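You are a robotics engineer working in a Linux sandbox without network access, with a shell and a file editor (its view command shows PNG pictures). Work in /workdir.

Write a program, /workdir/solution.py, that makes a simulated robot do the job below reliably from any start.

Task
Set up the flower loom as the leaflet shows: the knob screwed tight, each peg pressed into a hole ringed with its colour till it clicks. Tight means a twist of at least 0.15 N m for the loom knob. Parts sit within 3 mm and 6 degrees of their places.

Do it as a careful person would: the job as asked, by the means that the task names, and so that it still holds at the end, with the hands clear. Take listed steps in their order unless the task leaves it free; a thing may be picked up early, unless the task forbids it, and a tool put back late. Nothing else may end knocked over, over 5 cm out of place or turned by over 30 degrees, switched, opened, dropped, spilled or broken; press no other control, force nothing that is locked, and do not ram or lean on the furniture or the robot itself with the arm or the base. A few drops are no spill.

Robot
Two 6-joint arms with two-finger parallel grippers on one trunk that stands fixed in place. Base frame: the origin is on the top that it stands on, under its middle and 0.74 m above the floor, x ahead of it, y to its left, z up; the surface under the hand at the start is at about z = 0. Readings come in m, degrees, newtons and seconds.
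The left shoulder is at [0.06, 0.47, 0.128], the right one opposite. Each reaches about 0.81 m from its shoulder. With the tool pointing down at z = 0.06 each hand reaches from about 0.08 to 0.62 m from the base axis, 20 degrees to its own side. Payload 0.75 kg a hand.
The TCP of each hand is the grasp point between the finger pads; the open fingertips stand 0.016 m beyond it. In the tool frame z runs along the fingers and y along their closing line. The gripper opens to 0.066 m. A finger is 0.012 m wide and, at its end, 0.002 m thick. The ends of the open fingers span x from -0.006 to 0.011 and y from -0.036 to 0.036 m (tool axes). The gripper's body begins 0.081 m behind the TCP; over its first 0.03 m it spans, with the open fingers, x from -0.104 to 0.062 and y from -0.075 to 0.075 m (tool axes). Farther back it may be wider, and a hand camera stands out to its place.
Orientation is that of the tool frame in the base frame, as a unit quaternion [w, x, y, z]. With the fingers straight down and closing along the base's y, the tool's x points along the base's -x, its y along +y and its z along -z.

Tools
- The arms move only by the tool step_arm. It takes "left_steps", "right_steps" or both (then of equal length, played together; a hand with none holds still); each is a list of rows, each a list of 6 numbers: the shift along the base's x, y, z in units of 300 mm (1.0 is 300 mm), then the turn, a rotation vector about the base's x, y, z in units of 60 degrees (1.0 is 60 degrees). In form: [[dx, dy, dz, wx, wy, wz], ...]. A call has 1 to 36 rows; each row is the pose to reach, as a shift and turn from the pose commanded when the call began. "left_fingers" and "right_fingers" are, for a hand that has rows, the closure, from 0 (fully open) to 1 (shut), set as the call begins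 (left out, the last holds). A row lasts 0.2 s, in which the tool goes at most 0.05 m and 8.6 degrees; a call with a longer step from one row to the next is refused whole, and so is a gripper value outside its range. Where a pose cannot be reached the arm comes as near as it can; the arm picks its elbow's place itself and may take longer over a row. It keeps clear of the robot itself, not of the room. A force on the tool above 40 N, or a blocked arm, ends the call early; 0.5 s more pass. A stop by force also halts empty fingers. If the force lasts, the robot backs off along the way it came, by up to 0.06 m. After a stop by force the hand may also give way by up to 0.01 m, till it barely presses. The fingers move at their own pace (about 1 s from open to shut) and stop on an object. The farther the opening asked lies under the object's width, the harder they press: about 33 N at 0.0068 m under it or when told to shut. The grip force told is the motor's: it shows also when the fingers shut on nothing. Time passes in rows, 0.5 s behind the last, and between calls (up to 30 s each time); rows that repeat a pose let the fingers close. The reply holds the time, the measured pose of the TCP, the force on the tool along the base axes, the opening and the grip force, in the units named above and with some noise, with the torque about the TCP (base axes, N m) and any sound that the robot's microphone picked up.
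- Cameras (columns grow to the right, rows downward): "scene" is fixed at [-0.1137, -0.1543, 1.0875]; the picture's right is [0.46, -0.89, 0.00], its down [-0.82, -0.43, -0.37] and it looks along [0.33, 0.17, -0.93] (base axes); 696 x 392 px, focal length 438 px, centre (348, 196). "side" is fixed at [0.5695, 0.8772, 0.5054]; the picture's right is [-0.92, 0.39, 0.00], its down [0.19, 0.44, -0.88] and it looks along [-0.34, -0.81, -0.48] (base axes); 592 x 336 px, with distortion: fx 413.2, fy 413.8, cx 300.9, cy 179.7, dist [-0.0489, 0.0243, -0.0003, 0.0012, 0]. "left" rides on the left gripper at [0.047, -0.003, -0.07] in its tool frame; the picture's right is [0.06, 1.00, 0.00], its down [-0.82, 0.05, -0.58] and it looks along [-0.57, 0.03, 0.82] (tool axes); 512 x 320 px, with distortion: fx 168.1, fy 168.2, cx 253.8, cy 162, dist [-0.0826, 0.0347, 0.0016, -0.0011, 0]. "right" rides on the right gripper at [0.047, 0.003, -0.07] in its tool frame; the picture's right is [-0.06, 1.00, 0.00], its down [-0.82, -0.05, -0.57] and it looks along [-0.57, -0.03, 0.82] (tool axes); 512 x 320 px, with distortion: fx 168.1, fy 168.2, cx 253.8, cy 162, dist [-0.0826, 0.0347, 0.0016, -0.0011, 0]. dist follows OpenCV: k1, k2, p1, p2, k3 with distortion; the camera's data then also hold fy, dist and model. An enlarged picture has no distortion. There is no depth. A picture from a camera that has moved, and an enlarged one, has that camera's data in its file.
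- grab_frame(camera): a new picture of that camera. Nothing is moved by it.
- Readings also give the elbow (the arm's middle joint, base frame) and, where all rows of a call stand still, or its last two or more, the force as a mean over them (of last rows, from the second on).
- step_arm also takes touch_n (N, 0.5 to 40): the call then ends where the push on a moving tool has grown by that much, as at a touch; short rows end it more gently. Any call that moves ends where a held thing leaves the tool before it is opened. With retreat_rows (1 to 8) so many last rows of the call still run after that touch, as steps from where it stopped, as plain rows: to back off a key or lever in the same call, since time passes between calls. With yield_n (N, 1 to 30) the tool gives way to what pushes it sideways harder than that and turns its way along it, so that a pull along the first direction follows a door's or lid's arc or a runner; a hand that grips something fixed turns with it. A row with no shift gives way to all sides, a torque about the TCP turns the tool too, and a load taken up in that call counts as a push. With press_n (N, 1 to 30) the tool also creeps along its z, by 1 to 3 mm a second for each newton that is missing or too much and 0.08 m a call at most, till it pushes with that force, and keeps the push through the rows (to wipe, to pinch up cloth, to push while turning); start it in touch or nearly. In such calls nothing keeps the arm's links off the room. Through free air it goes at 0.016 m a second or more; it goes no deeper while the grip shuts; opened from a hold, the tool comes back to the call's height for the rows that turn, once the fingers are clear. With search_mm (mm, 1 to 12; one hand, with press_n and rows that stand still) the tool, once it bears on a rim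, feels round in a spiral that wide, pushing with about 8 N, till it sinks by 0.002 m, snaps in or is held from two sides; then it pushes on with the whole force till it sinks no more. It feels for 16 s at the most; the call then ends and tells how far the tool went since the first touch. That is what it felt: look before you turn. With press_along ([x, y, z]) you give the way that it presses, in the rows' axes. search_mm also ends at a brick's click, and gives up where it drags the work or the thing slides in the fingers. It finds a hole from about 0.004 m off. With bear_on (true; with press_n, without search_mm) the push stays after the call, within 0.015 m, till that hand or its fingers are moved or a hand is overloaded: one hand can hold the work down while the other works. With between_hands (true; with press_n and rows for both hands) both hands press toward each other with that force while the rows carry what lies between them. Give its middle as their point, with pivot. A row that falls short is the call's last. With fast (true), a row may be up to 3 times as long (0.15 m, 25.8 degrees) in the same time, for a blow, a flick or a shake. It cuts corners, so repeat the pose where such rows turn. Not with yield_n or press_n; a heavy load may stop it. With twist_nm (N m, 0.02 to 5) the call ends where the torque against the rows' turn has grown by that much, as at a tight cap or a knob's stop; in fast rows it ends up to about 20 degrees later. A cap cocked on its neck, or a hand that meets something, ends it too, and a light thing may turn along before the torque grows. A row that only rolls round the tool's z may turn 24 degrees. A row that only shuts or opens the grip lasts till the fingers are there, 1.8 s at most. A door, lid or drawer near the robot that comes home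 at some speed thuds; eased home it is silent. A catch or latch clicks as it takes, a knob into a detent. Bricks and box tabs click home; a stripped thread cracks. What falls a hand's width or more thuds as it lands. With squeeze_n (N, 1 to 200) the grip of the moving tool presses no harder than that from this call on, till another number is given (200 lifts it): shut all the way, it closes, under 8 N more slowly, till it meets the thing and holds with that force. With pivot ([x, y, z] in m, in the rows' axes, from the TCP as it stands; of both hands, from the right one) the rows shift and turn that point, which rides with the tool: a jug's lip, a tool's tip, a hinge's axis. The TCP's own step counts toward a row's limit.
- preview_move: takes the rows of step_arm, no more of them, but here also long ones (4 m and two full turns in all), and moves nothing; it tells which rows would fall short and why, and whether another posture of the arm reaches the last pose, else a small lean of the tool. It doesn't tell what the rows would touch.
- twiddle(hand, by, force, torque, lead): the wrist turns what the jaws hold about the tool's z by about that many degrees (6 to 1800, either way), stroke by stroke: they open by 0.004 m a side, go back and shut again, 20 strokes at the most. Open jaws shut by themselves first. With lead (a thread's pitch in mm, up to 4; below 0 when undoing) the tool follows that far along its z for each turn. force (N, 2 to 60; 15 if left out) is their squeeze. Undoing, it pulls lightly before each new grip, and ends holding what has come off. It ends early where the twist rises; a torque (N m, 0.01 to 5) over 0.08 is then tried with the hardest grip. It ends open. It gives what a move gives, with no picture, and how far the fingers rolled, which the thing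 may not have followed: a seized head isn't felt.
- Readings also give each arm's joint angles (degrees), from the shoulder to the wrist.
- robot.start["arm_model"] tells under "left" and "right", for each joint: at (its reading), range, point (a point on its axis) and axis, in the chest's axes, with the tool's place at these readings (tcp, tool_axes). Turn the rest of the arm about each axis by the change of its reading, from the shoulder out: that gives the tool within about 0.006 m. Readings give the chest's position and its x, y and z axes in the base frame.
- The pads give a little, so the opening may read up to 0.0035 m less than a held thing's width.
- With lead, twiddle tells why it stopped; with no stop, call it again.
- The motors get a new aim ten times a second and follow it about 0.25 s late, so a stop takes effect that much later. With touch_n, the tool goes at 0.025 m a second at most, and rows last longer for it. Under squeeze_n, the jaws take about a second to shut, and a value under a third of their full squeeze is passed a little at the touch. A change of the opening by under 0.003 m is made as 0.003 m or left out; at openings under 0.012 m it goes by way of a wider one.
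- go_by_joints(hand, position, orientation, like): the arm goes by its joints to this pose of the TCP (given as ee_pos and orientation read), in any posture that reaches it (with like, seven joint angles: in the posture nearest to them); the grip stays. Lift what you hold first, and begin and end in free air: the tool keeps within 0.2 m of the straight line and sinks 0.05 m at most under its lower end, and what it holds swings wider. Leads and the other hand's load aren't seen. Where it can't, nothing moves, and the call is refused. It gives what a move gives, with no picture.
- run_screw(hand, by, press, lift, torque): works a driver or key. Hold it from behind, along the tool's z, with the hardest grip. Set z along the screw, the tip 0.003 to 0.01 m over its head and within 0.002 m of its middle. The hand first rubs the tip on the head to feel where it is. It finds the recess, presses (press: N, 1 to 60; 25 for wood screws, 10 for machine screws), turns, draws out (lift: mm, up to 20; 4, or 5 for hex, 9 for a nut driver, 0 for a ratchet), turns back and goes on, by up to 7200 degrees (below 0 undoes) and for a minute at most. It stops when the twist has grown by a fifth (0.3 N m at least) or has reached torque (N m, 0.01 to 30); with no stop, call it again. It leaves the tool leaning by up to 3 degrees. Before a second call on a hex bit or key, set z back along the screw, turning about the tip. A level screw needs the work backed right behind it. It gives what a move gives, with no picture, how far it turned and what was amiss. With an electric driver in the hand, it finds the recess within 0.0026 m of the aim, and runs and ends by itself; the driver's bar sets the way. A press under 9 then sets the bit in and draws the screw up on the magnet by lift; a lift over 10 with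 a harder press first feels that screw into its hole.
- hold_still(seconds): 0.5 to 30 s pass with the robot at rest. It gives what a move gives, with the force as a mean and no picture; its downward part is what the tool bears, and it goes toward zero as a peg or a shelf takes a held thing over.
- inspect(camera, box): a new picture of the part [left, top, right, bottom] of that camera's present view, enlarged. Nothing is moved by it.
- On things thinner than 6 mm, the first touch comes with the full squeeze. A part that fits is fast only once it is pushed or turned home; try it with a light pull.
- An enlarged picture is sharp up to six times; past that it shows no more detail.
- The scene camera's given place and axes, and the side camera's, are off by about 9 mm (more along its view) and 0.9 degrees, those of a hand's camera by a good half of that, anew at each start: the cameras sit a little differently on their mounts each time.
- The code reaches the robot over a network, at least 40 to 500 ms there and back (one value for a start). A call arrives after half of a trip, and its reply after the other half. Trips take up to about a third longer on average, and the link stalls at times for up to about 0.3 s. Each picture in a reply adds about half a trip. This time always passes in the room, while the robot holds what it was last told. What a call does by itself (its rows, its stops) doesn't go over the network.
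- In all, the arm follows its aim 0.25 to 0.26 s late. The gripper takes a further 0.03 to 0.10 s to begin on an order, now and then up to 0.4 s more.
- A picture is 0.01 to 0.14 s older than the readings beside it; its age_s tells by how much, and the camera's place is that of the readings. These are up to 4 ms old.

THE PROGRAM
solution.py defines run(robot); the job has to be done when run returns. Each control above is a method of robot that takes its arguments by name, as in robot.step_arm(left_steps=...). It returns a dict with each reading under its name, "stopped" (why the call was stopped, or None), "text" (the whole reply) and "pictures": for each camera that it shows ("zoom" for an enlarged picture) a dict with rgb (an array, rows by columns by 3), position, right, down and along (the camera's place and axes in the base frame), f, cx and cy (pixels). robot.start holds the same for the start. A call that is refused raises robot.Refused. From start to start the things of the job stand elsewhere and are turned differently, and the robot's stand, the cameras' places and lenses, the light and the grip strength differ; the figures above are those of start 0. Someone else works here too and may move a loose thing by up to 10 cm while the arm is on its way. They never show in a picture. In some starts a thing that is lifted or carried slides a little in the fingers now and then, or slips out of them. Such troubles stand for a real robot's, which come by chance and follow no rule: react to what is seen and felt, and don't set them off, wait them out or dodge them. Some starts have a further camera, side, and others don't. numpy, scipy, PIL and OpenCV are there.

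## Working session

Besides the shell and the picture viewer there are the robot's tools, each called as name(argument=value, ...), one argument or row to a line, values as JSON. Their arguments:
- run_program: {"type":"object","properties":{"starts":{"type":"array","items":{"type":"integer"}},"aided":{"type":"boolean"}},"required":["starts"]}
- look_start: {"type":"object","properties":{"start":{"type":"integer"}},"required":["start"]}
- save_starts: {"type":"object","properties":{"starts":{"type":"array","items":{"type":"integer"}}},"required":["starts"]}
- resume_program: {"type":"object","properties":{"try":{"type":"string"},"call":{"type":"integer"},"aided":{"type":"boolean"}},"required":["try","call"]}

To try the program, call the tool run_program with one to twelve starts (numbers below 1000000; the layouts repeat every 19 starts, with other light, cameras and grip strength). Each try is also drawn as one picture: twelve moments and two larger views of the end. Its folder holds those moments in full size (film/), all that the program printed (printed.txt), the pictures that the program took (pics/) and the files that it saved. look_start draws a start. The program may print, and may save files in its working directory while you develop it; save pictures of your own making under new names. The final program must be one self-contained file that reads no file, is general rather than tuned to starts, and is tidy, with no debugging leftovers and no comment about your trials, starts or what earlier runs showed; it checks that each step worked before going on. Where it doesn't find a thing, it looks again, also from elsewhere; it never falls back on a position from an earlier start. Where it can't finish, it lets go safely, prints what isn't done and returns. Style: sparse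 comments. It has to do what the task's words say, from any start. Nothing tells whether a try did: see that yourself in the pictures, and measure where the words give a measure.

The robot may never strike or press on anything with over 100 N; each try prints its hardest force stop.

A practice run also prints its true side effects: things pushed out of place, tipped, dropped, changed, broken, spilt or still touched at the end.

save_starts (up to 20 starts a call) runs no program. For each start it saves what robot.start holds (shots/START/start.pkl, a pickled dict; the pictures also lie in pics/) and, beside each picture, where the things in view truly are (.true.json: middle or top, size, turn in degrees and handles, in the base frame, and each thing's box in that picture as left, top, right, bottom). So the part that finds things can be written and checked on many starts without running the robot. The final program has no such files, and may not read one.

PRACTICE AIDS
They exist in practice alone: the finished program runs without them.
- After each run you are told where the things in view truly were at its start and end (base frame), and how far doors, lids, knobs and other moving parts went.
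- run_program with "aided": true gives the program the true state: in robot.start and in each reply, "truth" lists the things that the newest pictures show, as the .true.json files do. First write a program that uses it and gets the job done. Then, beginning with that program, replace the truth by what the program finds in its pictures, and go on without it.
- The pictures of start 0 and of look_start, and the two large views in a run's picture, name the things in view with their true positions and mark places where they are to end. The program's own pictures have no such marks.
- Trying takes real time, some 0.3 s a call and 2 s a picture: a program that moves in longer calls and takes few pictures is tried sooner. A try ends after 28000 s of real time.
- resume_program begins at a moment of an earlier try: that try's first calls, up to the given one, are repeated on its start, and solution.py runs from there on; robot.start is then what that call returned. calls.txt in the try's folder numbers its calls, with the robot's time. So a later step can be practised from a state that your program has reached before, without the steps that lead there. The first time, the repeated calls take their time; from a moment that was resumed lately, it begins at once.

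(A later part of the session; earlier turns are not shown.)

```bash
cd /workdir && cat src/g_find.py src/h_job.py
```

```text
# ---------------------------------------------------------------- finding things

CELL = 2 * MM
CHART = np.stack(np.meshgrid(np.arange(-.1, .7, CELL), np.arange(-.62, .62, CELL), [0.], indexing='ij'), -1)[:, :, 0]
RACK = np.array([(x, y, 18) for x in (-22, 22) for y in (-72, -24, 24, 72)]) * MM


def table_tint(views):
    """How the table's colour in these pictures differs from a grey green."""
    u, v = (np.concatenate([view.score(k)[view.hidden == 0][::17] for view in views]) for k in 'uv')
    table = u < np.percentile(u, 60)
    return np.median(u[table]) + .06, np.median(v[table]) + .19


def charted(views, images, z):
    """The images laid on the level z, one layer for each; masked where unseen."""
    layers = []
    for view, image in zip(views, images):
        px = view.project(CHART + UP * z).astype(np.float32)
        layers.append(cv2.remap(np.where(view.hidden, np.nan, image).astype(np.float32), px, None, cv2.INTER_LINEAR, borderValue=np.nan))
    return np.ma.masked_invalid(layers)


def rack_spots(view):
    """Pixels of the dark holes in wood."""
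    light, size = view.score('light'), view.scale(view.on_plane(view.size / 2, 0)) * MM
    around = cv2.morphologyEx(light, cv2.MORPH_CLOSE, np.ones((int(11 * size) | 1,) * 2))
    spots = []
    for px in blobs((light < .6 * around) & (view.hidden == 0), 6):
        middle = px.mean(0)
        place = view.on_plane(middle, RACK[0, 2])
        spread = np.sqrt(np.linalg.eigvalsh(np.cov(view.on_plane(px, RACK[0, 2])[:, :2].T)).clip(0)) * 2 / MM
        rim = view.project(place + polar(6.5 * MM, np.arange(8) * np.pi / 4))
        if 1.6 < spread[0] and spread[1] < min(4.8, 1.6 * spread[0]) and np.median(view.sample(view.score('wood'), rim)) > 1:
            spots.append(middle)
    return np.array(spots).reshape(-1, 2)


def find_tray(views, side):
    """A tray's pose by the holes of its rack; the origin lies under their middle."""
    spots = np.vstack([view.on_plane(rack_spots(view), RACK[0, 2]) for view in views]) @ [1, 1j, 0]
    spots, model = spots[spots.imag * side > .05], RACK @ [1, 1j, 0]
    best = (4.2, None)
    for spot, hole, yaw in itertools.product(spots, model, np.arange(-30, 31, 2) * DEG):
        gaps = np.abs(spots[:, None] - spot - (model - hole) * np.exp(1j * yaw))
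        quality = np.clip(1 - (gaps.min(0) / (7 * MM)) ** 2, 0, 1).sum()
        if quality > best[0]:
            best = (quality, gaps)
    if best[1] is None:
        return None
    keep = best[1].min(1) < 5 * MM
    spots, model = spots[keep], model[best[1].argmin(1)[keep]]
    yaw = np.angle(np.vdot(model - model.mean(), spots - spots.mean()))
    middle = spots.mean() - np.exp(1j * yaw) * model.mean()
    return flat(middle.real, middle.imag, 0, yaw)


def fit_tray(T, views):
    """Corrects a tray's pose by those of its rack's holes that show."""
    sightings = []
    for view in views:
        for px in rack_spots(view):
            away = dist(view.project(apply(T, RACK)), px) / view.scale(T[:3, 3])
            sightings += [(view, RACK[away.argmin()], px)] * int(away.min() < 7 * MM)
    posed = lambda x: nudged(T, np.r_[x[:3], 0, 0, x[3]])
    misses = lambda x: np.concatenate([(view.project(apply(posed(x), hole)) - px) / view.scale(T[:3, 3]) / (.4 * MM)
                                       for view, hole, px in sightings] + [x / [3 * MM, 3 * MM, 2 * MM, .02]])
    return posed(least_squares(misses, np.zeros(4), x_scale=[MM, MM, MM, .01], loss='soft_l1').x)


def find_leaflet(views):
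    """The foot of the leaflet, as its x and its least and greatest y."""
    white = [(view.score('v') > -.16) & (np.abs(view.score('u') - .05) < .12)
             & (view.score('pale') > 1.25 * np.percentile(view.score('pale'), 35)) for view in views]
    chart = (charted(views, white, 0).mean(0).filled(0) > .6) & (CHART[..., 0] > .38) & (np.abs(CHART[..., 1]) < .45)
    chart = cv2.morphologyEx(chart.astype(np.uint8), cv2.MORPH_CLOSE, np.ones((5, 5)))
    chart = cv2.morphologyEx(chart, cv2.MORPH_OPEN, np.ones((3, 25)))
    rows = np.nonzero(chart.sum(1) * CELL > .12)[0]
    if not len(rows):
        return None
    ys = CHART[0, chart[rows[0]:rows[0] + 8].any(0), 1]
    return CHART[rows[0], 0, 0], ys.min(), ys.max()


def plate_gaps(T, eye, rays):
    eye, rays, corner = apply(inv(T), eye), rays @ T[:3, :3], 6 * MM
    levels = np.linspace(2 * MM, PLATE_TOP, 6)[:, None, None]
    d = np.abs(eye[:2] + rays[:, :2] * (levels - eye[2]) / rays[:, 2:]) - PLATE + corner
    return (dist(np.maximum(d, 0), 0) + np.minimum(d.max(-1), 0)).min(0) - corner


def fit_base(T, views, rise=.1 * MM):
    """Fits the base's plate to the edges of the wood near it; returns its pose and the share of edge points that agree."""
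    corners = np.array(list(itertools.product((-PLATE, PLATE), (-PLATE, PLATE), (0, PLATE_TOP))))
    give = np.array([.03, .03, rise, .3])
    for reach, scale in ((12 * MM, 2 * MM), (4 * MM, .6 * MM)):
        outlines = []
        for view in views:
            hull, band = view.hull(apply(T, corners)), reach * view.scale(T[:3, 3])
            outlines.append(view.outline(view.mask('wood'), grown(hull, band) & grown(1 - hull, band), 200))
        posed = lambda x: nudged(T, np.r_[x[:3], 0, 0, x[3]])
        gaps = lambda x: np.concatenate([plate_gaps(posed(x), *outline) for outline in outlines]) / scale
        x, _ = solve(lambda x: np.r_[gaps(x) / np.hypot(1, gaps(x)), x / give], np.zeros(4), np.array([MM, MM, MM, .01]))
        agree, T = (np.abs(gaps(x)) < 2.5).sum() / (len(gaps(x)) + 20), posed(x)
    return T, agree


def find_base(views, trays):
    wood = charted(views, [view.mask('wood') for view in views], PLATE_TOP).mean(0).filled(0).astype(np.float32)
    for T in trays:
        wood[tray_blocks(T)[0].gaps(CHART.reshape(-1, 3)).reshape(wood.shape) < 10 * MM] = 0
    cells = np.moveaxis(np.indices((151, 151)), 0, -1) * CELL - .15
    best = (-np.inf, None)
    for yaw in np.arange(-45, 45, 3) * DEG:
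        d = np.abs(cells @ rot(UP * yaw)[:2, :2]).max(-1) - PLATE
        fit = cv2.filter2D(wood, -1, ((d < 0) - 1. * ((d > 0) & (d < 15 * MM))).astype(np.float32), borderType=cv2.BORDER_CONSTANT)
        if fit.max() > best[0]:
            best = (fit.max(), flat(*CHART.reshape(-1, 3)[fit.argmax()], yaw))
    T, agree = fit_base(best[1], views)
    return T if best[0] * CELL ** 2 > 2 * PLATE ** 2 and agree > .4 else None


def leaflet_cover(view, leaflet):
    x, low, high = leaflet
    return view.hull([(x + up * .7, y, up) for up in (0, .15, .3) for y in (low, high)
                      if apply(inv(view.T), (x + up * .7, y, up))[2] > 0] or [(0, 0, -1)])


def peg_guesses(view, px, z):
    """Poses, lying and standing, for a patch that may be one peg or two."""
    guesses = []
    points = view.on_plane(px, z)
    along = np.linalg.eigh(np.cov(points.T))[1][:, 2]
    parts = [points]
    if len(px) / view.scale(points.mean(0)) ** 2 > 520 * MM ** 2:
        for way in (along, np.cross(UP, along)):
            ahead = (points - points.mean(0)) @ way > 0
            parts += [points[ahead], points[~ahead]]
    for part in parts:
        along = np.linalg.eigh(np.cov(part.T))[1][:, 2]
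        guesses += [PEG.at(part.mean(0), along * way) for way in (1, -1)]
    return guesses + [PEG.at(view.on_plane(px.mean(0), z + 26 * MM) - UP * 4 * MM, -UP)]


def find_pegs(shots, give, known=(), levels=(10 * MM,), most=6):
    """The poses of the pegs on masks of one colour, given as (view, mask); known poses are tried first."""
    left, found = [(view, mask & ~view.hidden) for view, mask in shots], []

    def explain(guesses, near):
        T, overlap = max((PEG.trace(T, near, give) for T in guesses), key=lambda fit: fit[1])
        if overlap < .62:
            return False
        found.extend([T] * all(dist(PEG.middle(T), PEG.middle(P)) > 8 * MM for P in found))
        for view, mask in left:
            mask &= ~grown(PEG.cover(view, T), (1.2 if any(view is v for v, _ in near) else 4) * MM * view.scale(PEG.middle(T)))
        return True

    for T in known:
        explain([T, PEG.at(PEG.middle(T), -T[:3, 2])], left)
    for _ in range(3 * most):
        patches = []
        for view, mask in left:
            rough = grown(view.hidden, 3)
            for px in blobs(mask, 25):
                place = view.on_plane(px.mean(0), levels[0])
                area = len(px) / (view.scale(place) * MM) ** 2
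                cut = px.min() < 2 or (px > view.size - 3).any() or view.sample(rough, px).any()
                if area > (200 if cut else 90) and view.steepness(place) > .6:
                    patches.append((min(area, 900 - area) - 300 * cut + 300 * view.steepness(place), view, mask, px))
        if not patches or len(found) >= most:
            break
        _, view, mask, px = max(patches, key=lambda patch: patch[0])
        middle = view.on_plane(px.mean(0), levels[0])
        others = [shot for shot in left if shot[0].arm is view.arm and shot[0].clear(middle)
                  and shot[0].steepness(middle) > .6 and dist(shot[0].T[:3, 3], view.T[:3, 3]) > .02]
        near = [(view, mask)] + sorted(others, key=lambda shot: -shot[0].steepness(middle))[:2]
        if not any(explain(peg_guesses(view, px, z), near) for z in levels):
            mask[px[:, 1], px[:, 0]] = 0
    return found


def knob_mask(view, middle):
    """The pale patch near that place."""
    pale, px, size = view.score('pale'), view.project(middle), view.scale(middle)
    away = dist(np.moveaxis(np.indices(pale.shape)[::-1], 0, -1), px) / size
    top, ground = np.percentile(pale[away < 12 * MM], 80), np.percentile(pale[(away > 20 * MM) & (away < 30 * MM)], 75)
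    return ((pale > ground + .3 * (top - ground)) & (view.score('v') > -.35)).astype(np.uint8)


def find_knob(views, skip):
    """The pose of the one pale, round thing; `skip` gives for each view the pixels to leave out."""
    cells = dist(np.moveaxis(np.indices((31, 31)), 0, -1), 15) * CELL
    kernel = lambda mask: (mask / mask.sum()).astype(np.float32)
    layers = charted(views, [np.where(mask, np.nan, np.log(view.score('pale') + 5) - 2 * np.maximum(view.score('u') - .17, 0)) for view, mask in zip(views, skip)], 20 * MM)
    contrasts = []
    for layer in layers:
        seen = cv2.filter2D(1 - layer.mask.astype(np.float32), -1, kernel(cells < 9 * MM))
        mean = lambda mask: cv2.filter2D(layer.filled(0), -1, kernel(mask)) / (cv2.filter2D(1 - layer.mask.astype(np.float32), -1, kernel(mask)) + 1e-6)
        band = (cells > 22 * MM) & (cells < 30 * MM)
        around = np.max([mean(np.rot90(band & (np.indices(band.shape).min(0) >= 15), k)) for k in range(4)], 0)
        contrasts.append(np.ma.masked_where(seen < .99, mean(cells < 9 * MM) - around))
    contrasts = np.ma.array(contrasts)
    contrast = contrasts.sum(0).filled(0) / (contrasts.count(0) + .7)
    middle = CHART.reshape(-1, 3)[contrast.argmax()] + UP * 15 * MM
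    near = sorted((view for view in views if view.clear(middle, 25)), key=lambda view: -view.steepness(middle))[:2]
    if contrast.max() < .25 or not near:
        return None
    return KNOB.trace(KNOB.at(middle, -UP), [(view, knob_mask(view, middle)) for view in near], (.01, .01, MM, .03, .03))[0]


# ---------------------------------------------------------------- what is where

# Places of the hand, with its turn and its lean, from which an arm sees its half of the table.
SURVEYS = [[(.06, .21, -40, 0), (.22, .3, 15, 12), (.29, .23, -10, 0), (.39, .33, 10, 0), (.5, .27, -10, 0)],
           [(.02, .19, -70, 0), (.14, .1, -50, 0), (.24, .26, 30, 15), (.33, .46, 40, 10), (.33, .2, -30, 0),
            (.45, .45, 20, 0), (.43, .12, -30, 0), (.52, .3, 0, -10)]]


class Bench:
    """Keeps track of the things on the table, and moves the hands clear of them."""

    def __init__(self, robot):
        self.robot = robot
        self.arms = [Arm(robot, name) for name in ('left', 'right')]
        self.base = self.leaflet = self.knob = None
        self.trays, self.wheels, self.pegs = [], {}, []
        self.mounted, self.seated, self.known_meetings = [], {}, {}
        self.strokes, self.unsure = 0, True
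        self.calibrated = self.tight = self.checked = False

    def other(self, arm):
        return self.arms[arm is self.arms[0]]

    def by_reach(self, point):
        return sorted(self.arms, key=lambda arm: dist(point[:2], arm.shoulder[:2]))

    def things(self):
        things = [*self.wheels.values(), self.knob, *self.pegs, *self.seated.values()]
        return [thing for thing in things if thing and all(thing is not arm.held for arm in self.arms)]

    def grounds(self):
        """The table and what stands firm on it."""
        blocks = [box(np.eye(4), (-1, -1, -.1), (1, 1, 0))] + [block for T in self.trays for block in tray_blocks(T)]
        return blocks + (base_blocks(self.base) if self.base is not None else [])

    def room(self):
        I = np.eye(4)
        x, low, high = self.leaflet or (.48, -.3, .3)
        blocks = [box(I, (.7, -1, 0), (1, 1, 1)), box(I, (-1, -1, 0), (1, -.63, 1)), box(I, (.5, -1, .52), (1, 1, 1)),
                  tube(I, .045, 0, 1), box(pose(rot([0, -55 * DEG, 0]), (x - 4 * MM, 0, 0)), (0, low - 4 * MM, -.2), (.4, high + 4 * MM, 0))]
        for arm in self.arms:
            blocks += [tube(flat(*arm.shoulder[:2], 0, 0), *size) for size in ((.06, 0, .15), (.1, 0, .012))]
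        return blocks + [box(I, (-.2, -.6, 0), (.7, .6, .08))] * (self.base is None)

    def obstacles(self, but=None):
        return self.room() + self.grounds() + [block for thing in self.things() if thing is not but for block in thing.blocks()]

    def fits(self, arm, T, margin, blocks):
        """The posture for a pose, if it is within reach and clear."""
        q = arm.ik(T)
        return q if q is not None and clearance(thinned(arm.balls(q)), blocks) > margin else None

    def move(self, arm, T, alone=False, **options):
        q, other = arm.ik(T, margin=2 * DEG), self.other(arm)
        if q is None:
            raise Failed(f'the {arm.name} hand cannot reach {np.round(T[:3, 3], 3)}')
        if arm.adrift:
            arm.anchor()
        if not (alone or other.held or other.parked) and between(thinned(arm.balls(q)), thinned(other.balls(other.q))) < .08:
            self.park(other)
        path = route(arm, arm.polished(q, T), self.obstacles(), other)
        if path is None:
            raise Failed(f'no way for the {arm.name} hand to {np.round(T[:3, 3], 3)}')
        arm.bias, arm.parked = arm.bias * 0, False
        arm.follow(path, **options)

    def park(self, arm):
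        if not arm.parked:
            self.move(arm, pose(rot(UP * -20 * DEG * arm.side) @ DOWN, (.28, .36 * arm.side, .19)), alone=True)
            arm.parked = True

    def view_from(self, arm, point, radius, bearing, tilt, distance, yaws=(0, 45, -45, 90, -90, 135, -135)):
        """A picture of a place, from a camera about that far towards that bearing; None if there is no room."""
        ray, blocks = -polar(np.sin(tilt), bearing, np.cos(tilt)), self.obstacles()
        facing = np.arctan2(*(point - arm.shoulder)[1::-1])
        options = []
        for yaw in yaws:
            R = axes(-polar(1, facing + yaw * DEG), ray) @ rot([0, AHEAD, 0])
            T = arm.viewpoint(point, R, distance)
            q = self.fits(arm, T, .02, blocks)
            if q is not None:
                options.append((np.abs(q - arm.q).max() + abs(yaw) / 100, T))
        if not options:
            return None
        self.move(arm, min(options, key=lambda option: option[0])[1], opening=OPEN, rest=3)
        return arm.look(point, radius)

    def views_round(self, arm, point, radius, count, tilt, distance):
        facing, views = np.arctan2(*(point - arm.shoulder)[1::-1]), []
        for k in range(count):
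            for swing, slant in itertools.product((0, .5, -.5, 1, -1), (tilt, tilt * 1.5, tilt * 2.2)):
                view = self.view_from(arm, point, radius, facing + np.pi + (k - (count - 1) / 2) * 2 + swing * (1 if k else -1), slant, distance)
                if view:
                    views.append(view)
                    break
        return views

    def survey(self, arm, places, tips=None):
        views = []
        for x, y, yaw, lean in places:
            R = rot([0, lean * DEG, 0]) @ rot(UP * yaw * DEG * arm.side) @ DOWN
            self.move(arm, pose(R, (x, y * arm.side, .235)), opening=OPEN, rest=3)
            views += [arm.look(box=(left, 0, left + .45, .45)) for left in (.11, .44)]
            if tips is not None:
                tips.append(arm.look(apply(arm.T, CORNER), 34 * MM))
        self.move(arm, pose(rot([-25 * DEG * arm.side, 0, 0]) @ rot(UP * -80 * DEG * arm.side) @ DOWN, (.3, .13 * arm.side, .25)), rest=3)
        views.append(arm.look(box=(.2, 0, .8, .6)))
        self.park(arm)
        return views

    def sight(self, arm, wheel):
        """The wheel's rims from where the hand is, as a list of none or one sighting."""
        thing = self.wheels[wheel]
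        for radius in (wheel.radius + .025, wheel.radius + .11):
            view = arm.look(thing.middle, radius)
            found = wheel.match(view, thing.middle[2], yaw_of(thing.T))
            if found:
                if dist(found[0][:3, 3], thing.middle) > .04:
                    thing.T = found[0]
                return [(wheel, view, *found[1:])]
        return []

    def orbit(self, arm, wheel, count):
        """Sightings of a wheel from well spread postures."""
        sightings, blocks = [], self.obstacles()
        for k, yaw in enumerate(np.linspace(-105, 105, count) * DEG):
            middle = self.wheels[wheel].middle
            facing = np.arctan2(*(middle - arm.shoulder)[1::-1])
            for swing, distance in itertools.product(np.array([0, 1, -1, 2, -2, 3]) * .9, (.28, .24) if k % 2 else (.21, .25)):
                T = arm.viewpoint(middle, rot(polar(24 * DEG, k * 2.4 + swing)) @ rot(UP * (facing + yaw)) @ DOWN, distance)
                if self.fits(arm, T, .025, blocks) is not None:
                    self.move(arm, T, rest=4)
                    sightings += self.sight(arm, wheel)
                    break
        self.park(arm)
        return sightings

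    def find_wheels(self, views):
        for wheel in (RING, DISC):
            if self.wheels.get(wheel) not in self.mounted:
                found = [match for match in (wheel.match(view, 20 * MM) for view in views) if match]
                if not found:
                    raise Failed(f'the {wheel.name} was not found')
                self.wheels[wheel] = Thing(wheel, max(found, key=lambda match: len(match[1]))[0])

    def prepare(self):
        """Looks the table over, and learns how the arms and their cameras differ from their readings."""
        for arm in self.arms:
            self.park(arm)
        views, self.tips = [], []
        for arm in self.arms:
            close = []
            own = self.survey(arm, SURVEYS[0], close)
            arm.tint, px = table_tint(own), fingertips(close)
            for view in own:
                view.balance(arm.tint)
            views += own
            self.tips += [(close[0], arm.width, px)] * (px is not None)
        for attempt in range(3):
            try:
                self.find_wheels(views)
                self.sightings = [s for wheel, thing in self.wheels.items() for s in self.orbit(self.by_reach(thing.middle)[0], wheel, 10)]
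                self.poses = {wheel: thing.T for wheel, thing in self.wheels.items()}
                misses = calibrate(self.arms, self.poses, self.sightings, self.tips)
                self.sightings = [s for s, miss in zip(self.sightings, misses) if miss < .6]
                if all(sum(view.arm is arm for _, view, _, _ in self.sightings) >= 8 for arm in self.arms):
                    return self.join_arms(views)
            except Failed:
                pass
            views = [view for arm in self.arms for view in self.survey(arm, SURVEYS[1 - attempt % 2])]
        raise Failed('the ring and the disc were not seen well enough')

    def join_arms(self, views):
        """Sets the offsets of the two first joints so that both arms see the base in one place."""
        own = [[arm.placed(view) for view in views if view.arm is arm] for arm in self.arms]
        base = find_base(views, [T for T in map(find_tray, own, (1, -1)) if T is not None])
        if base is None:
            raise Failed('the base was not found')
        seen = [fit_base(base, part, MM)[0] for part in own]
        swing = [np.r_[np.cross(arm.axes[0], T[:3, 3] - arm.shoulder)[:2], PLATE * arm.axes[0, 2]] for arm, T in zip(self.arms, seen)]
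        gap = difference(*seen)[[0, 1, 5]] * [1, 1, PLATE]
        turns = np.linalg.lstsq(np.r_[np.c_[-swing[0], swing[1]], .03 * np.eye(2)], np.r_[gap, 0, 0], rcond=None)[0]
        note('join', difference(*seen) / np.repeat([MM, DEG], 3), turns / DEG, (gap - np.c_[-swing[0], swing[1]] @ turns) * 1e3)
        for arm, turn in zip(self.arms, turns):
            arm.offset[0] += turn
        return [view.arm.placed(view) for view in views]

    def shift_loom(self, change):
        self.base = change @ self.base
        for thing in self.mounted + list(self.seated.values()):
            thing.T = change @ thing.T

    def place_base(self, base):
        """Takes a new pose of the base, whose sides look alike, with all that sits on it."""
        if self.base is None:
            self.base = base
        yaw = yaw_of(self.base) + wrap(yaw_of(base) - yaw_of(self.base), np.pi / 2)
        self.shift_loom(flat(*base[:3, 3], yaw) @ inv(self.base))

    def peg_shots(self, views, colour, others=()):
        """The masks of that colour, without the leaflet, the rims, the pegs in place and any others."""
        shots = []
        for view in views:
            mask = view.mask(colour) & ~leaflet_cover(view, self.leaflet)
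            for wheel, thing in self.wheels.items():
                for hole in apply(thing.T, wheel.holes[wheel.tints == colour]):
                    if view.shows(hole, -60):
                        mask &= ~view.hull(hole + polar(RIM + 3 * MM, np.arange(12) * np.pi / 6))
            for peg in [*self.seated.values(), *others]:
                if peg.colour == colour and view.shows(peg.middle, -100):
                    mask &= ~grown(PEG.cover(view, peg.T), (MM if peg in others else 4 * MM) * view.scale(peg.middle))
            shots.append((view, mask))
        return shots

    def take_stock(self, views):
        trays = [find_tray([view for view in views if view.arm is arm], arm.side) for arm in self.arms]
        self.trays = [T for T in trays if T is not None]
        self.leaflet = find_leaflet(views) or (.48, -.3, .3)
        base = find_base(views, self.trays)
        if base is None:
            raise Failed('the base was not found')
        self.place_base(base)
        self.find_wheels(views)
        if self.knob not in self.mounted:
            skip = [leaflet_cover(view, self.leaflet) | view.hull(apply(self.base, polar(.02, np.arange(6))) + UP * np.tile([[.03], [.075]], (3, 1)))
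                    | np.bitwise_or.reduce([grown(wheel.cover(view, thing.T), 5) for wheel, thing in self.wheels.items()]) for view in views]
            T = find_knob(views, skip)
            self.knob = None if T is None else Thing(KNOB, T)
        self.pegs = [Thing(PEG, T, colour) for colour in COLOURS for T in find_pegs(self.peg_shots(views, colour), (.02, .02, MM, 1, .04))]
```

```bash
cd /workdir && cat src/i_steps.py
```

```text
# ---------------------------------------------------------------- ring, disc and knob

# Where to aim, beside the place that was seen, in one attempt after the other.
GROPING = np.vstack([np.zeros((2, 3)), polar(1.3 * MM, np.arange(4) * np.pi / 2), polar(2.4 * MM, np.arange(6) * np.pi / 3)])
KNOB_LOOSE, KNOB_TIGHT = 65 * MM, 58 * MM


class Fitter(Bench):
    def take(self, arm, thing, G, opening, widths, gap=16 * MM, across=1.3 * MM, squeeze=200, lead=True):
        """Goes down from above the grasp G and closes on the thing."""
        if lead:
            arm.glide(backed(G, gap + 10 * MM), .08, opening=opening)
        arm.line_up(backed(G, gap), G[:3, 2], across)
        arm.line(G, .04)
        if abs(arm.miss(G)[2]) > 1.2 * MM:
            arm.line(backed(G, np.clip(arm.miss(G)[2], -2.5 * MM, 2.5 * MM)), .04)
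        before = arm.miss(G)
        if arm.miss(G)[2] > -4 * MM:
            arm.fingers(0, squeeze_n=squeeze)
        note('take', thing.part.name, before * 1e3, 'width', arm.width * 1e3, arm.miss(G) * 1e3)
        if not widths[0] * MM < arm.width < min(widths[1] * MM, opening - 2 * MM):
            arm.fingers(opening)
            arm.line(backed(G, .04))
            raise Missed(f'the fingers missed the {thing.part.name}')
        arm.held, arm.grip, arm.clasp = thing, inv(arm.T) @ thing.T, arm.width

    def check_hold(self, arm):
        if arm.width < arm.clasp * .5:
            name, arm.held = arm.held.part.name, None
            raise Failed(f'the {name} slipped out of the {arm.name} hand')

    def release(self, arm, opening, rise=.04):
        thing, arm.held, T = arm.held, None, arm.T
        thing.T = T @ arm.grip
        arm.follow([arm.q])
        arm.fingers(opening)
        arm.line(backed(T, rise))

    def set_on(self, arm, seat, entry, point, heights, attempts=GROPING, short=3 * MM):
        """Lowers the held thing through heights over its seat. It meets the work at height `entry`."""
        for aside in attempts:
            over = lambda height: shifted(seat, rot(UP * yaw_of(arm.T)) @ aside + UP * height) @ inv(arm.grip)
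            arm.line_up(over(entry + 4 * MM), -UP, MM, apply(arm.grip, point))
            for height in heights:
                arm.line(over(height), .03)
                reached = apply(arm.T @ arm.grip, point) - apply(seat, point)
                note('  set_on', height * 1e3, reached * 1e3, arm.force, arm.heard)
                if reached[2] > max(height, 0) + short:
                    break
            else:
                return
            arm.line(over(entry + 14 * MM), .06)
            self.check_hold(arm)
        raise Failed(f'the {arm.held.part.name} does not go into its place')

    def trace_wheel(self, wheel, views):
        T = self.wheels[wheel].T
        for found in filter(None, (wheel.match(view, T[2, 3], yaw_of(T)) for view in views)):
            T = found[0]
        T, seen = wheel.trace(T, views, [.03, .03, .03, .2, .2, .2], 9 * MM)
        note('studied', wheel.name, T[:3, 3] * 1e3, tilt_of(T) / DEG, yaw_of(T) / DEG)
        if seen.sum() < 3:
            raise Failed(f'the {wheel.name} is not where it was')
        return T

    def study_wheel(self, arm, wheel):
        thing = self.wheels[wheel]
        thing.T = self.trace_wheel(wheel, self.views_round(arm, thing.middle, wheel.radius + .04, 2, 15 * DEG, .23))

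    def study_loom(self, arm):
        """Finds the loom anew, as this arm sees it."""
        views = self.views_round(arm, self.base[:3, 3] + UP * PLATE_TOP, .13, 2, 13 * DEG, .24)
        if not self.mounted:
            base, agree = fit_base(self.base, views, MM)
            note('base', arm.name, len(views), base[:3, 3] * 1e3, yaw_of(base) / DEG, agree)
            if agree < .6:
                raise Failed('the base is not where it was')
            self.place_base(base)
            return views
        ring = self.wheels[RING]
        self.shift_loom(self.trace_wheel(RING, views) @ inv(ring.T))
        if self.wheels[DISC] in self.mounted and not self.seated:
            disc = inv(ring.T) @ self.trace_wheel(DISC, views)
            self.wheels[DISC].T = ring.T @ flat(*disc[:2, 3], 0, yaw_of(disc))
        return views

    def follow_loom(self, view, least=1.5):
        """Corrects the loom's pose by a close view of it."""
        ring, wheels = self.wheels[RING], [thing for thing in self.mounted if thing.part is not KNOB]
        rims = Rims(np.vstack([apply(inv(ring.T) @ thing.T, thing.part.holes) for thing in wheels]),
                    np.concatenate([thing.part.tints for thing in wheels]))
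        T, seen = rims.trace(levelled(ring.T), [view], [5 * MM, 5 * MM, 3 * MM, .005, .005, .04], 12 * MM)
        note('follow', difference(T, ring.T) / np.repeat([MM, DEG], 3))
        if seen.sum() < least:
            raise Failed('the loom is not where it was')
        self.shift_loom(T @ inv(ring.T))

    def wheel_in_hand(self, arm):
        self.check_hold(arm)
        wheel = arm.held.part
        view = arm.look((arm.T @ arm.grip)[:3, 3], wheel.radius + (.02 if wheel is RING else .05))
        T, seen = wheel.trace(arm.T @ arm.grip, [view], [3 * MM] * 3 + [.04] * 3, 14 * MM)
        if seen.sum() < 1.4:
            raise Failed(f'the {wheel.name} was not seen in the hand')
        note('in hand', difference(T, arm.T @ arm.grip) / np.repeat([MM, DEG], 3))
        arm.grip = inv(arm.T) @ T
        return view

    def seat_of(self, wheel, quarter):
        return levelled(self.base @ flat(0, 0, WHEEL_TOP, wheel.turn + quarter * np.pi / 2))

    def plan_wheel(self, arm, wheel):
        """A grip on the wheel, and the quarter turn by which it then goes on the base."""
        thing, plans = self.wheels[wheel], []
        blocks = self.obstacles(thing)
        beside = [block for other in self.things() if other is not thing for block in other.blocks()] + self.room()
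        beside += [block for T in self.trays for block in tray_blocks(T)[1:]]
        for yaw, side, lean in itertools.product(np.arange(24) * 15 * DEG, (1, -1) if wheel is RING else (0,), (0, 12 * DEG, 22 * DEG)):
            R = DOWN @ rot([0, lean, 0])
            G = flat(0, 0, 0, yaw) @ pose(R, np.array([0, side * 75, (-11 if side else 3) + 3 * lean]) * MM - R @ TIP)
            q = self.fits(arm, thing.T @ G, -5 * MM, blocks)
            if q is None or arm.straight(shifted(thing.T @ G, UP * .07), q) is None:
                continue
            room = min(clearance(hand_at(thing.T @ G, 44 * MM), beside), 8 * MM)
            for quarter in range(4):
                ends = [arm.ik(shifted(self.seat_of(wheel, quarter) @ G, UP * h)) for h in (0, .075)]
                if all(end is not None for end in ends) and clearance(thinned(arm.balls(ends[0])), self.room()) > .015:
                    cost = np.abs(q - ends[0]).max() + 3 * (arm.stretch(q) + arm.stretch(ends[0])) + .3 * abs(q[5]) + 6 * lean
                    plans.append((cost - room / (2 * MM), G, quarter))
        if not plans:
            raise Failed(f'the {arm.name} arm cannot carry the {wheel.name} to the base')
        return min(plans, key=lambda plan: plan[0])[1:]

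    def mount_wheel(self, wheel):
        thing = self.wheels[wheel]
        arm = self.by_reach(thing.middle)[0]
        self.park(self.other(arm))
        self.study_loom(arm)
        self.study_wheel(arm, wheel)
        G, quarter = self.plan_wheel(arm, wheel)
        self.move(arm, backed(thing.T @ G, .05), opening=44 * MM, rest=3)
        view = arm.look(thing.middle, wheel.radius + .02)
        thing.T, seen = wheel.trace(thing.T, [view], [3 * MM, 3 * MM, MM, .005, .005, .02], 8 * MM)
        if seen.sum() < 2:
            raise Failed(f'the {wheel.name} is not where it was')
        self.take(arm, thing, thing.T @ G, 44 * MM, (20, 33))
        arm.line(shifted(arm.T, UP * .06), .06)
        self.wheel_in_hand(arm)
        entry = 12 * MM if wheel is RING else STUD_TOP - WHEEL_TOP
        over = lambda height: shifted(self.seat_of(wheel, quarter), UP * height) @ inv(arm.grip)
        self.move(arm, over(.066), speed=.1)
        self.wheel_in_hand(arm)
        arm.glide(over(entry + 16 * MM), .06, rest=3)
        view = self.wheel_in_hand(arm)
        if wheel is DISC:
            self.follow_loom(view, 1)
        seat = self.seat_of(wheel, quarter)
        self.set_on(arm, seat, entry, np.zeros(3), np.r_[np.arange(entry - 5 * MM, 0, -7 * MM), -4 * MM], GROPING[:7])
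        self.release(arm, 44 * MM)
        self.study_wheel(arm, wheel)
        off = difference(thing.T, seat)
        note('seat', off / np.repeat([MM, DEG], 3))
        if dist(off[:2], 0) > 12 * MM or abs(off[2]) > 4 * MM or tilt_of(thing.T) > 2 * DEG:
            raise Failed(f'the {wheel.name} does not lie flat on the base')
        self.base = thing.T @ inv(seat) @ self.base if wheel is RING else self.base
        self.mounted.append(thing)

    def study_knob(self, arm):
        knob = self.knob
        views = self.views_round(arm, knob.middle, .04, 3, 28 * DEG, .15)
        T, overlap = KNOB.trace(knob.T, [(view, knob_mask(view, knob.middle)) for view in views], (.02, .02, .01, .5, .5), (12 * MM, 5 * MM, 2 * MM))
        note('knob', len(views), KNOB.middle(T) * 1e3, T[:3, 2] * 100, overlap)
        if overlap < .7:
            raise Failed('the knob is not where it was')
        knob.T = T

    def knob_seat(self, height, yaw=0.):
        """The knob's pose on the stud, with its foot at that height."""
        stud = apply(self.wheels[DISC].T, UP * (height + KNOB.length - WHEEL_TOP))
        return pose(rot(UP * yaw) @ DOWN, stud)

    def plan_knob(self, arm):
        """A grasp of the knob, the opening for it, and the knob's turn on the stud."""
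        plans, blocks, seat = [], self.obstacles(self.knob), self.knob_seat(KNOB_LOOSE)
        facing = np.arctan2(*(seat[:3, 3] - arm.shoulder)[1::-1])
        for yaw, depth, lean in itertools.product(np.arange(24) * 15 * DEG, (15 * MM, 11 * MM), (0, 12 * DEG, 22 * DEG)):
            R = rot([0, -lean, 0])
            G = pose(R, UP * (depth - 5 * MM) - R @ UP * (TIP[2] - 5 * MM))
            T = self.knob.T @ flat(0, 0, 0, yaw) @ G
            q = self.fits(arm, backed(T, .04), 0, blocks)
            ends = [arm.ik(shifted(self.knob_seat(KNOB_LOOSE, facing) @ G, UP * h)) for h in (0, .04)]
            if q is None or arm.ik(T) is None or any(end is None for end in ends):
                continue
            for opening in (42 * MM, 34 * MM):
                room = min(clearance(hand_at(T, opening), blocks), opening / 2 - 14 * MM, 4 * MM)
                plans.append((room / MM + depth / (4 * MM) - .5 * abs(q[5]) + 4 * abs(T[2, 1]) - 8 * lean, yaw, T, opening))
        if not plans:
            raise Failed('the knob is out of reach')
        _, yaw, T, opening = max(plans, key=lambda plan: plan[0])
        self.knob.T = self.knob.T @ flat(0, 0, 0, yaw)
        return T, opening, facing

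    def set_knob(self):
        if self.knob is None:
            raise Failed('the knob was not found')
        arm = self.by_reach(self.knob.middle)[0]
        self.study_loom(arm)
        self.study_knob(arm)
        G, opening, yaw = self.plan_knob(arm)
        self.move(arm, backed(G, .04), opening=opening, rest=3)
        view = arm.look(self.knob.middle, .04)
        if KNOB.overlap(self.knob.T, [(view, knob_mask(view, self.knob.middle))]) < .5:
            raise Failed('the knob is not where it was')
        self.take(arm, self.knob, G, opening, (21, 31), gap=19 * MM)
        arm.line(shifted(arm.T, UP * .05), .06)
        self.move(arm, shifted(self.knob_seat(KNOB_LOOSE, yaw), UP * .04) @ inv(arm.grip), speed=.1)
        arm.glide(shifted(self.knob_seat(KNOB_LOOSE, yaw), UP * .02) @ inv(arm.grip), rest=3)
        self.check_hold(arm)
        self.follow_loom(arm.look(self.wheels[DISC].middle, DISC.radius + .02))
        self.set_on(arm, self.knob_seat(KNOB_LOOSE, yaw), STUD_TOP - KNOB_LOOSE, UP * KNOB.length, [-3 * MM])
        self.release(arm, 42 * MM)
        self.knob.T, self.strokes = self.knob_seat(KNOB_LOOSE), 0
        self.mounted.append(self.knob)

    def wrench(self, arm):
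        """Grips the knob hard, holds the loom down by it and turns on; returns the twist that it bears."""
        arm.fingers(0, squeeze_n=200)
        arm.lean(arm.q, -9 * UP)
        twists = [0, 0]
        while len(twists) < 14 and min(twists[-2:]) < .28 and (len(twists) < 6 or max(twists) > .1):
            arm.roll(1.2 * DEG)
            twists.append(arm.twist)
        note('wrench', np.array(twists) * 100, arm.heard)
        arm.follow([arm.q])
        return np.mean(sorted(twists)[-2:])

    def reach_for_knob(self, arm, yaw):
        """Brings the open fingers round the knob on the stud; returns the hand's pose."""
        grasp = lambda: self.knob_seat(KNOB_TIGHT, yaw) @ pose(p=UP * (10 * MM - TIP[2]))
        self.move(arm, backed(grasp(), .045), opening=40 * MM, rest=3)
        view = arm.look(self.wheels[DISC].middle, DISC.radius + .02)
        self.follow_loom(view)
        if KNOB.overlap(self.knob.T, [(view, knob_mask(view, self.knob.middle))]) < .4:
            self.mounted.remove(self.knob)
            raise Failed('the knob is not on the stud')
        arm.glide(backed(grasp(), .032))
        arm.line_up(backed(grasp(), .022), -UP, MM)
        return grasp()

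    def tighten_knob(self):
        """Runs the knob down with a grip so light that it slips before the loom turns, then tightens it."""
        arm, stroke = self.by_reach(self.knob.middle)[0], 240 * DEG
        yaw = np.arctan2(*(self.knob.middle - arm.shoulder)[1::-1]) + stroke / 2
        G = self.reach_for_knob(arm, yaw)
        for _ in range(18):
            self.strokes += 1
            try:
                if dist(arm.miss(G), 0) > 2 * MM:
                    arm.glide(G)
                arm.fingers(0, squeeze_n=min(max(self.strokes / 2 - 2, 4.5), 8))
                arm.roll(stroke)
                note('stroke', self.strokes, arm.width * 1e3, (arm.T - G)[:3, 3] * 1e3, arm.twist)
                self.tight = self.strokes > 8 and self.wrench(arm) > .22
                arm.fingers(40 * MM, squeeze_n=200)
            except Stopped:
                arm.fingers(40 * MM, squeeze_n=200)
                arm.line(shifted(arm.T, UP * .04))
                G = self.reach_for_knob(arm, yaw)
                continue
            if self.tight:
                arm.line(shifted(arm.T, UP * .04))
                self.knob.T = self.knob_seat(KNOB_TIGHT)
                return self.study_loom(arm)
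            arm.roll(difference(G, arm.fk(arm.goal))[3:] @ G[:3, 2] % -(2 * np.pi), 20 * DEG)
        raise Failed('the knob does not get tight')
```

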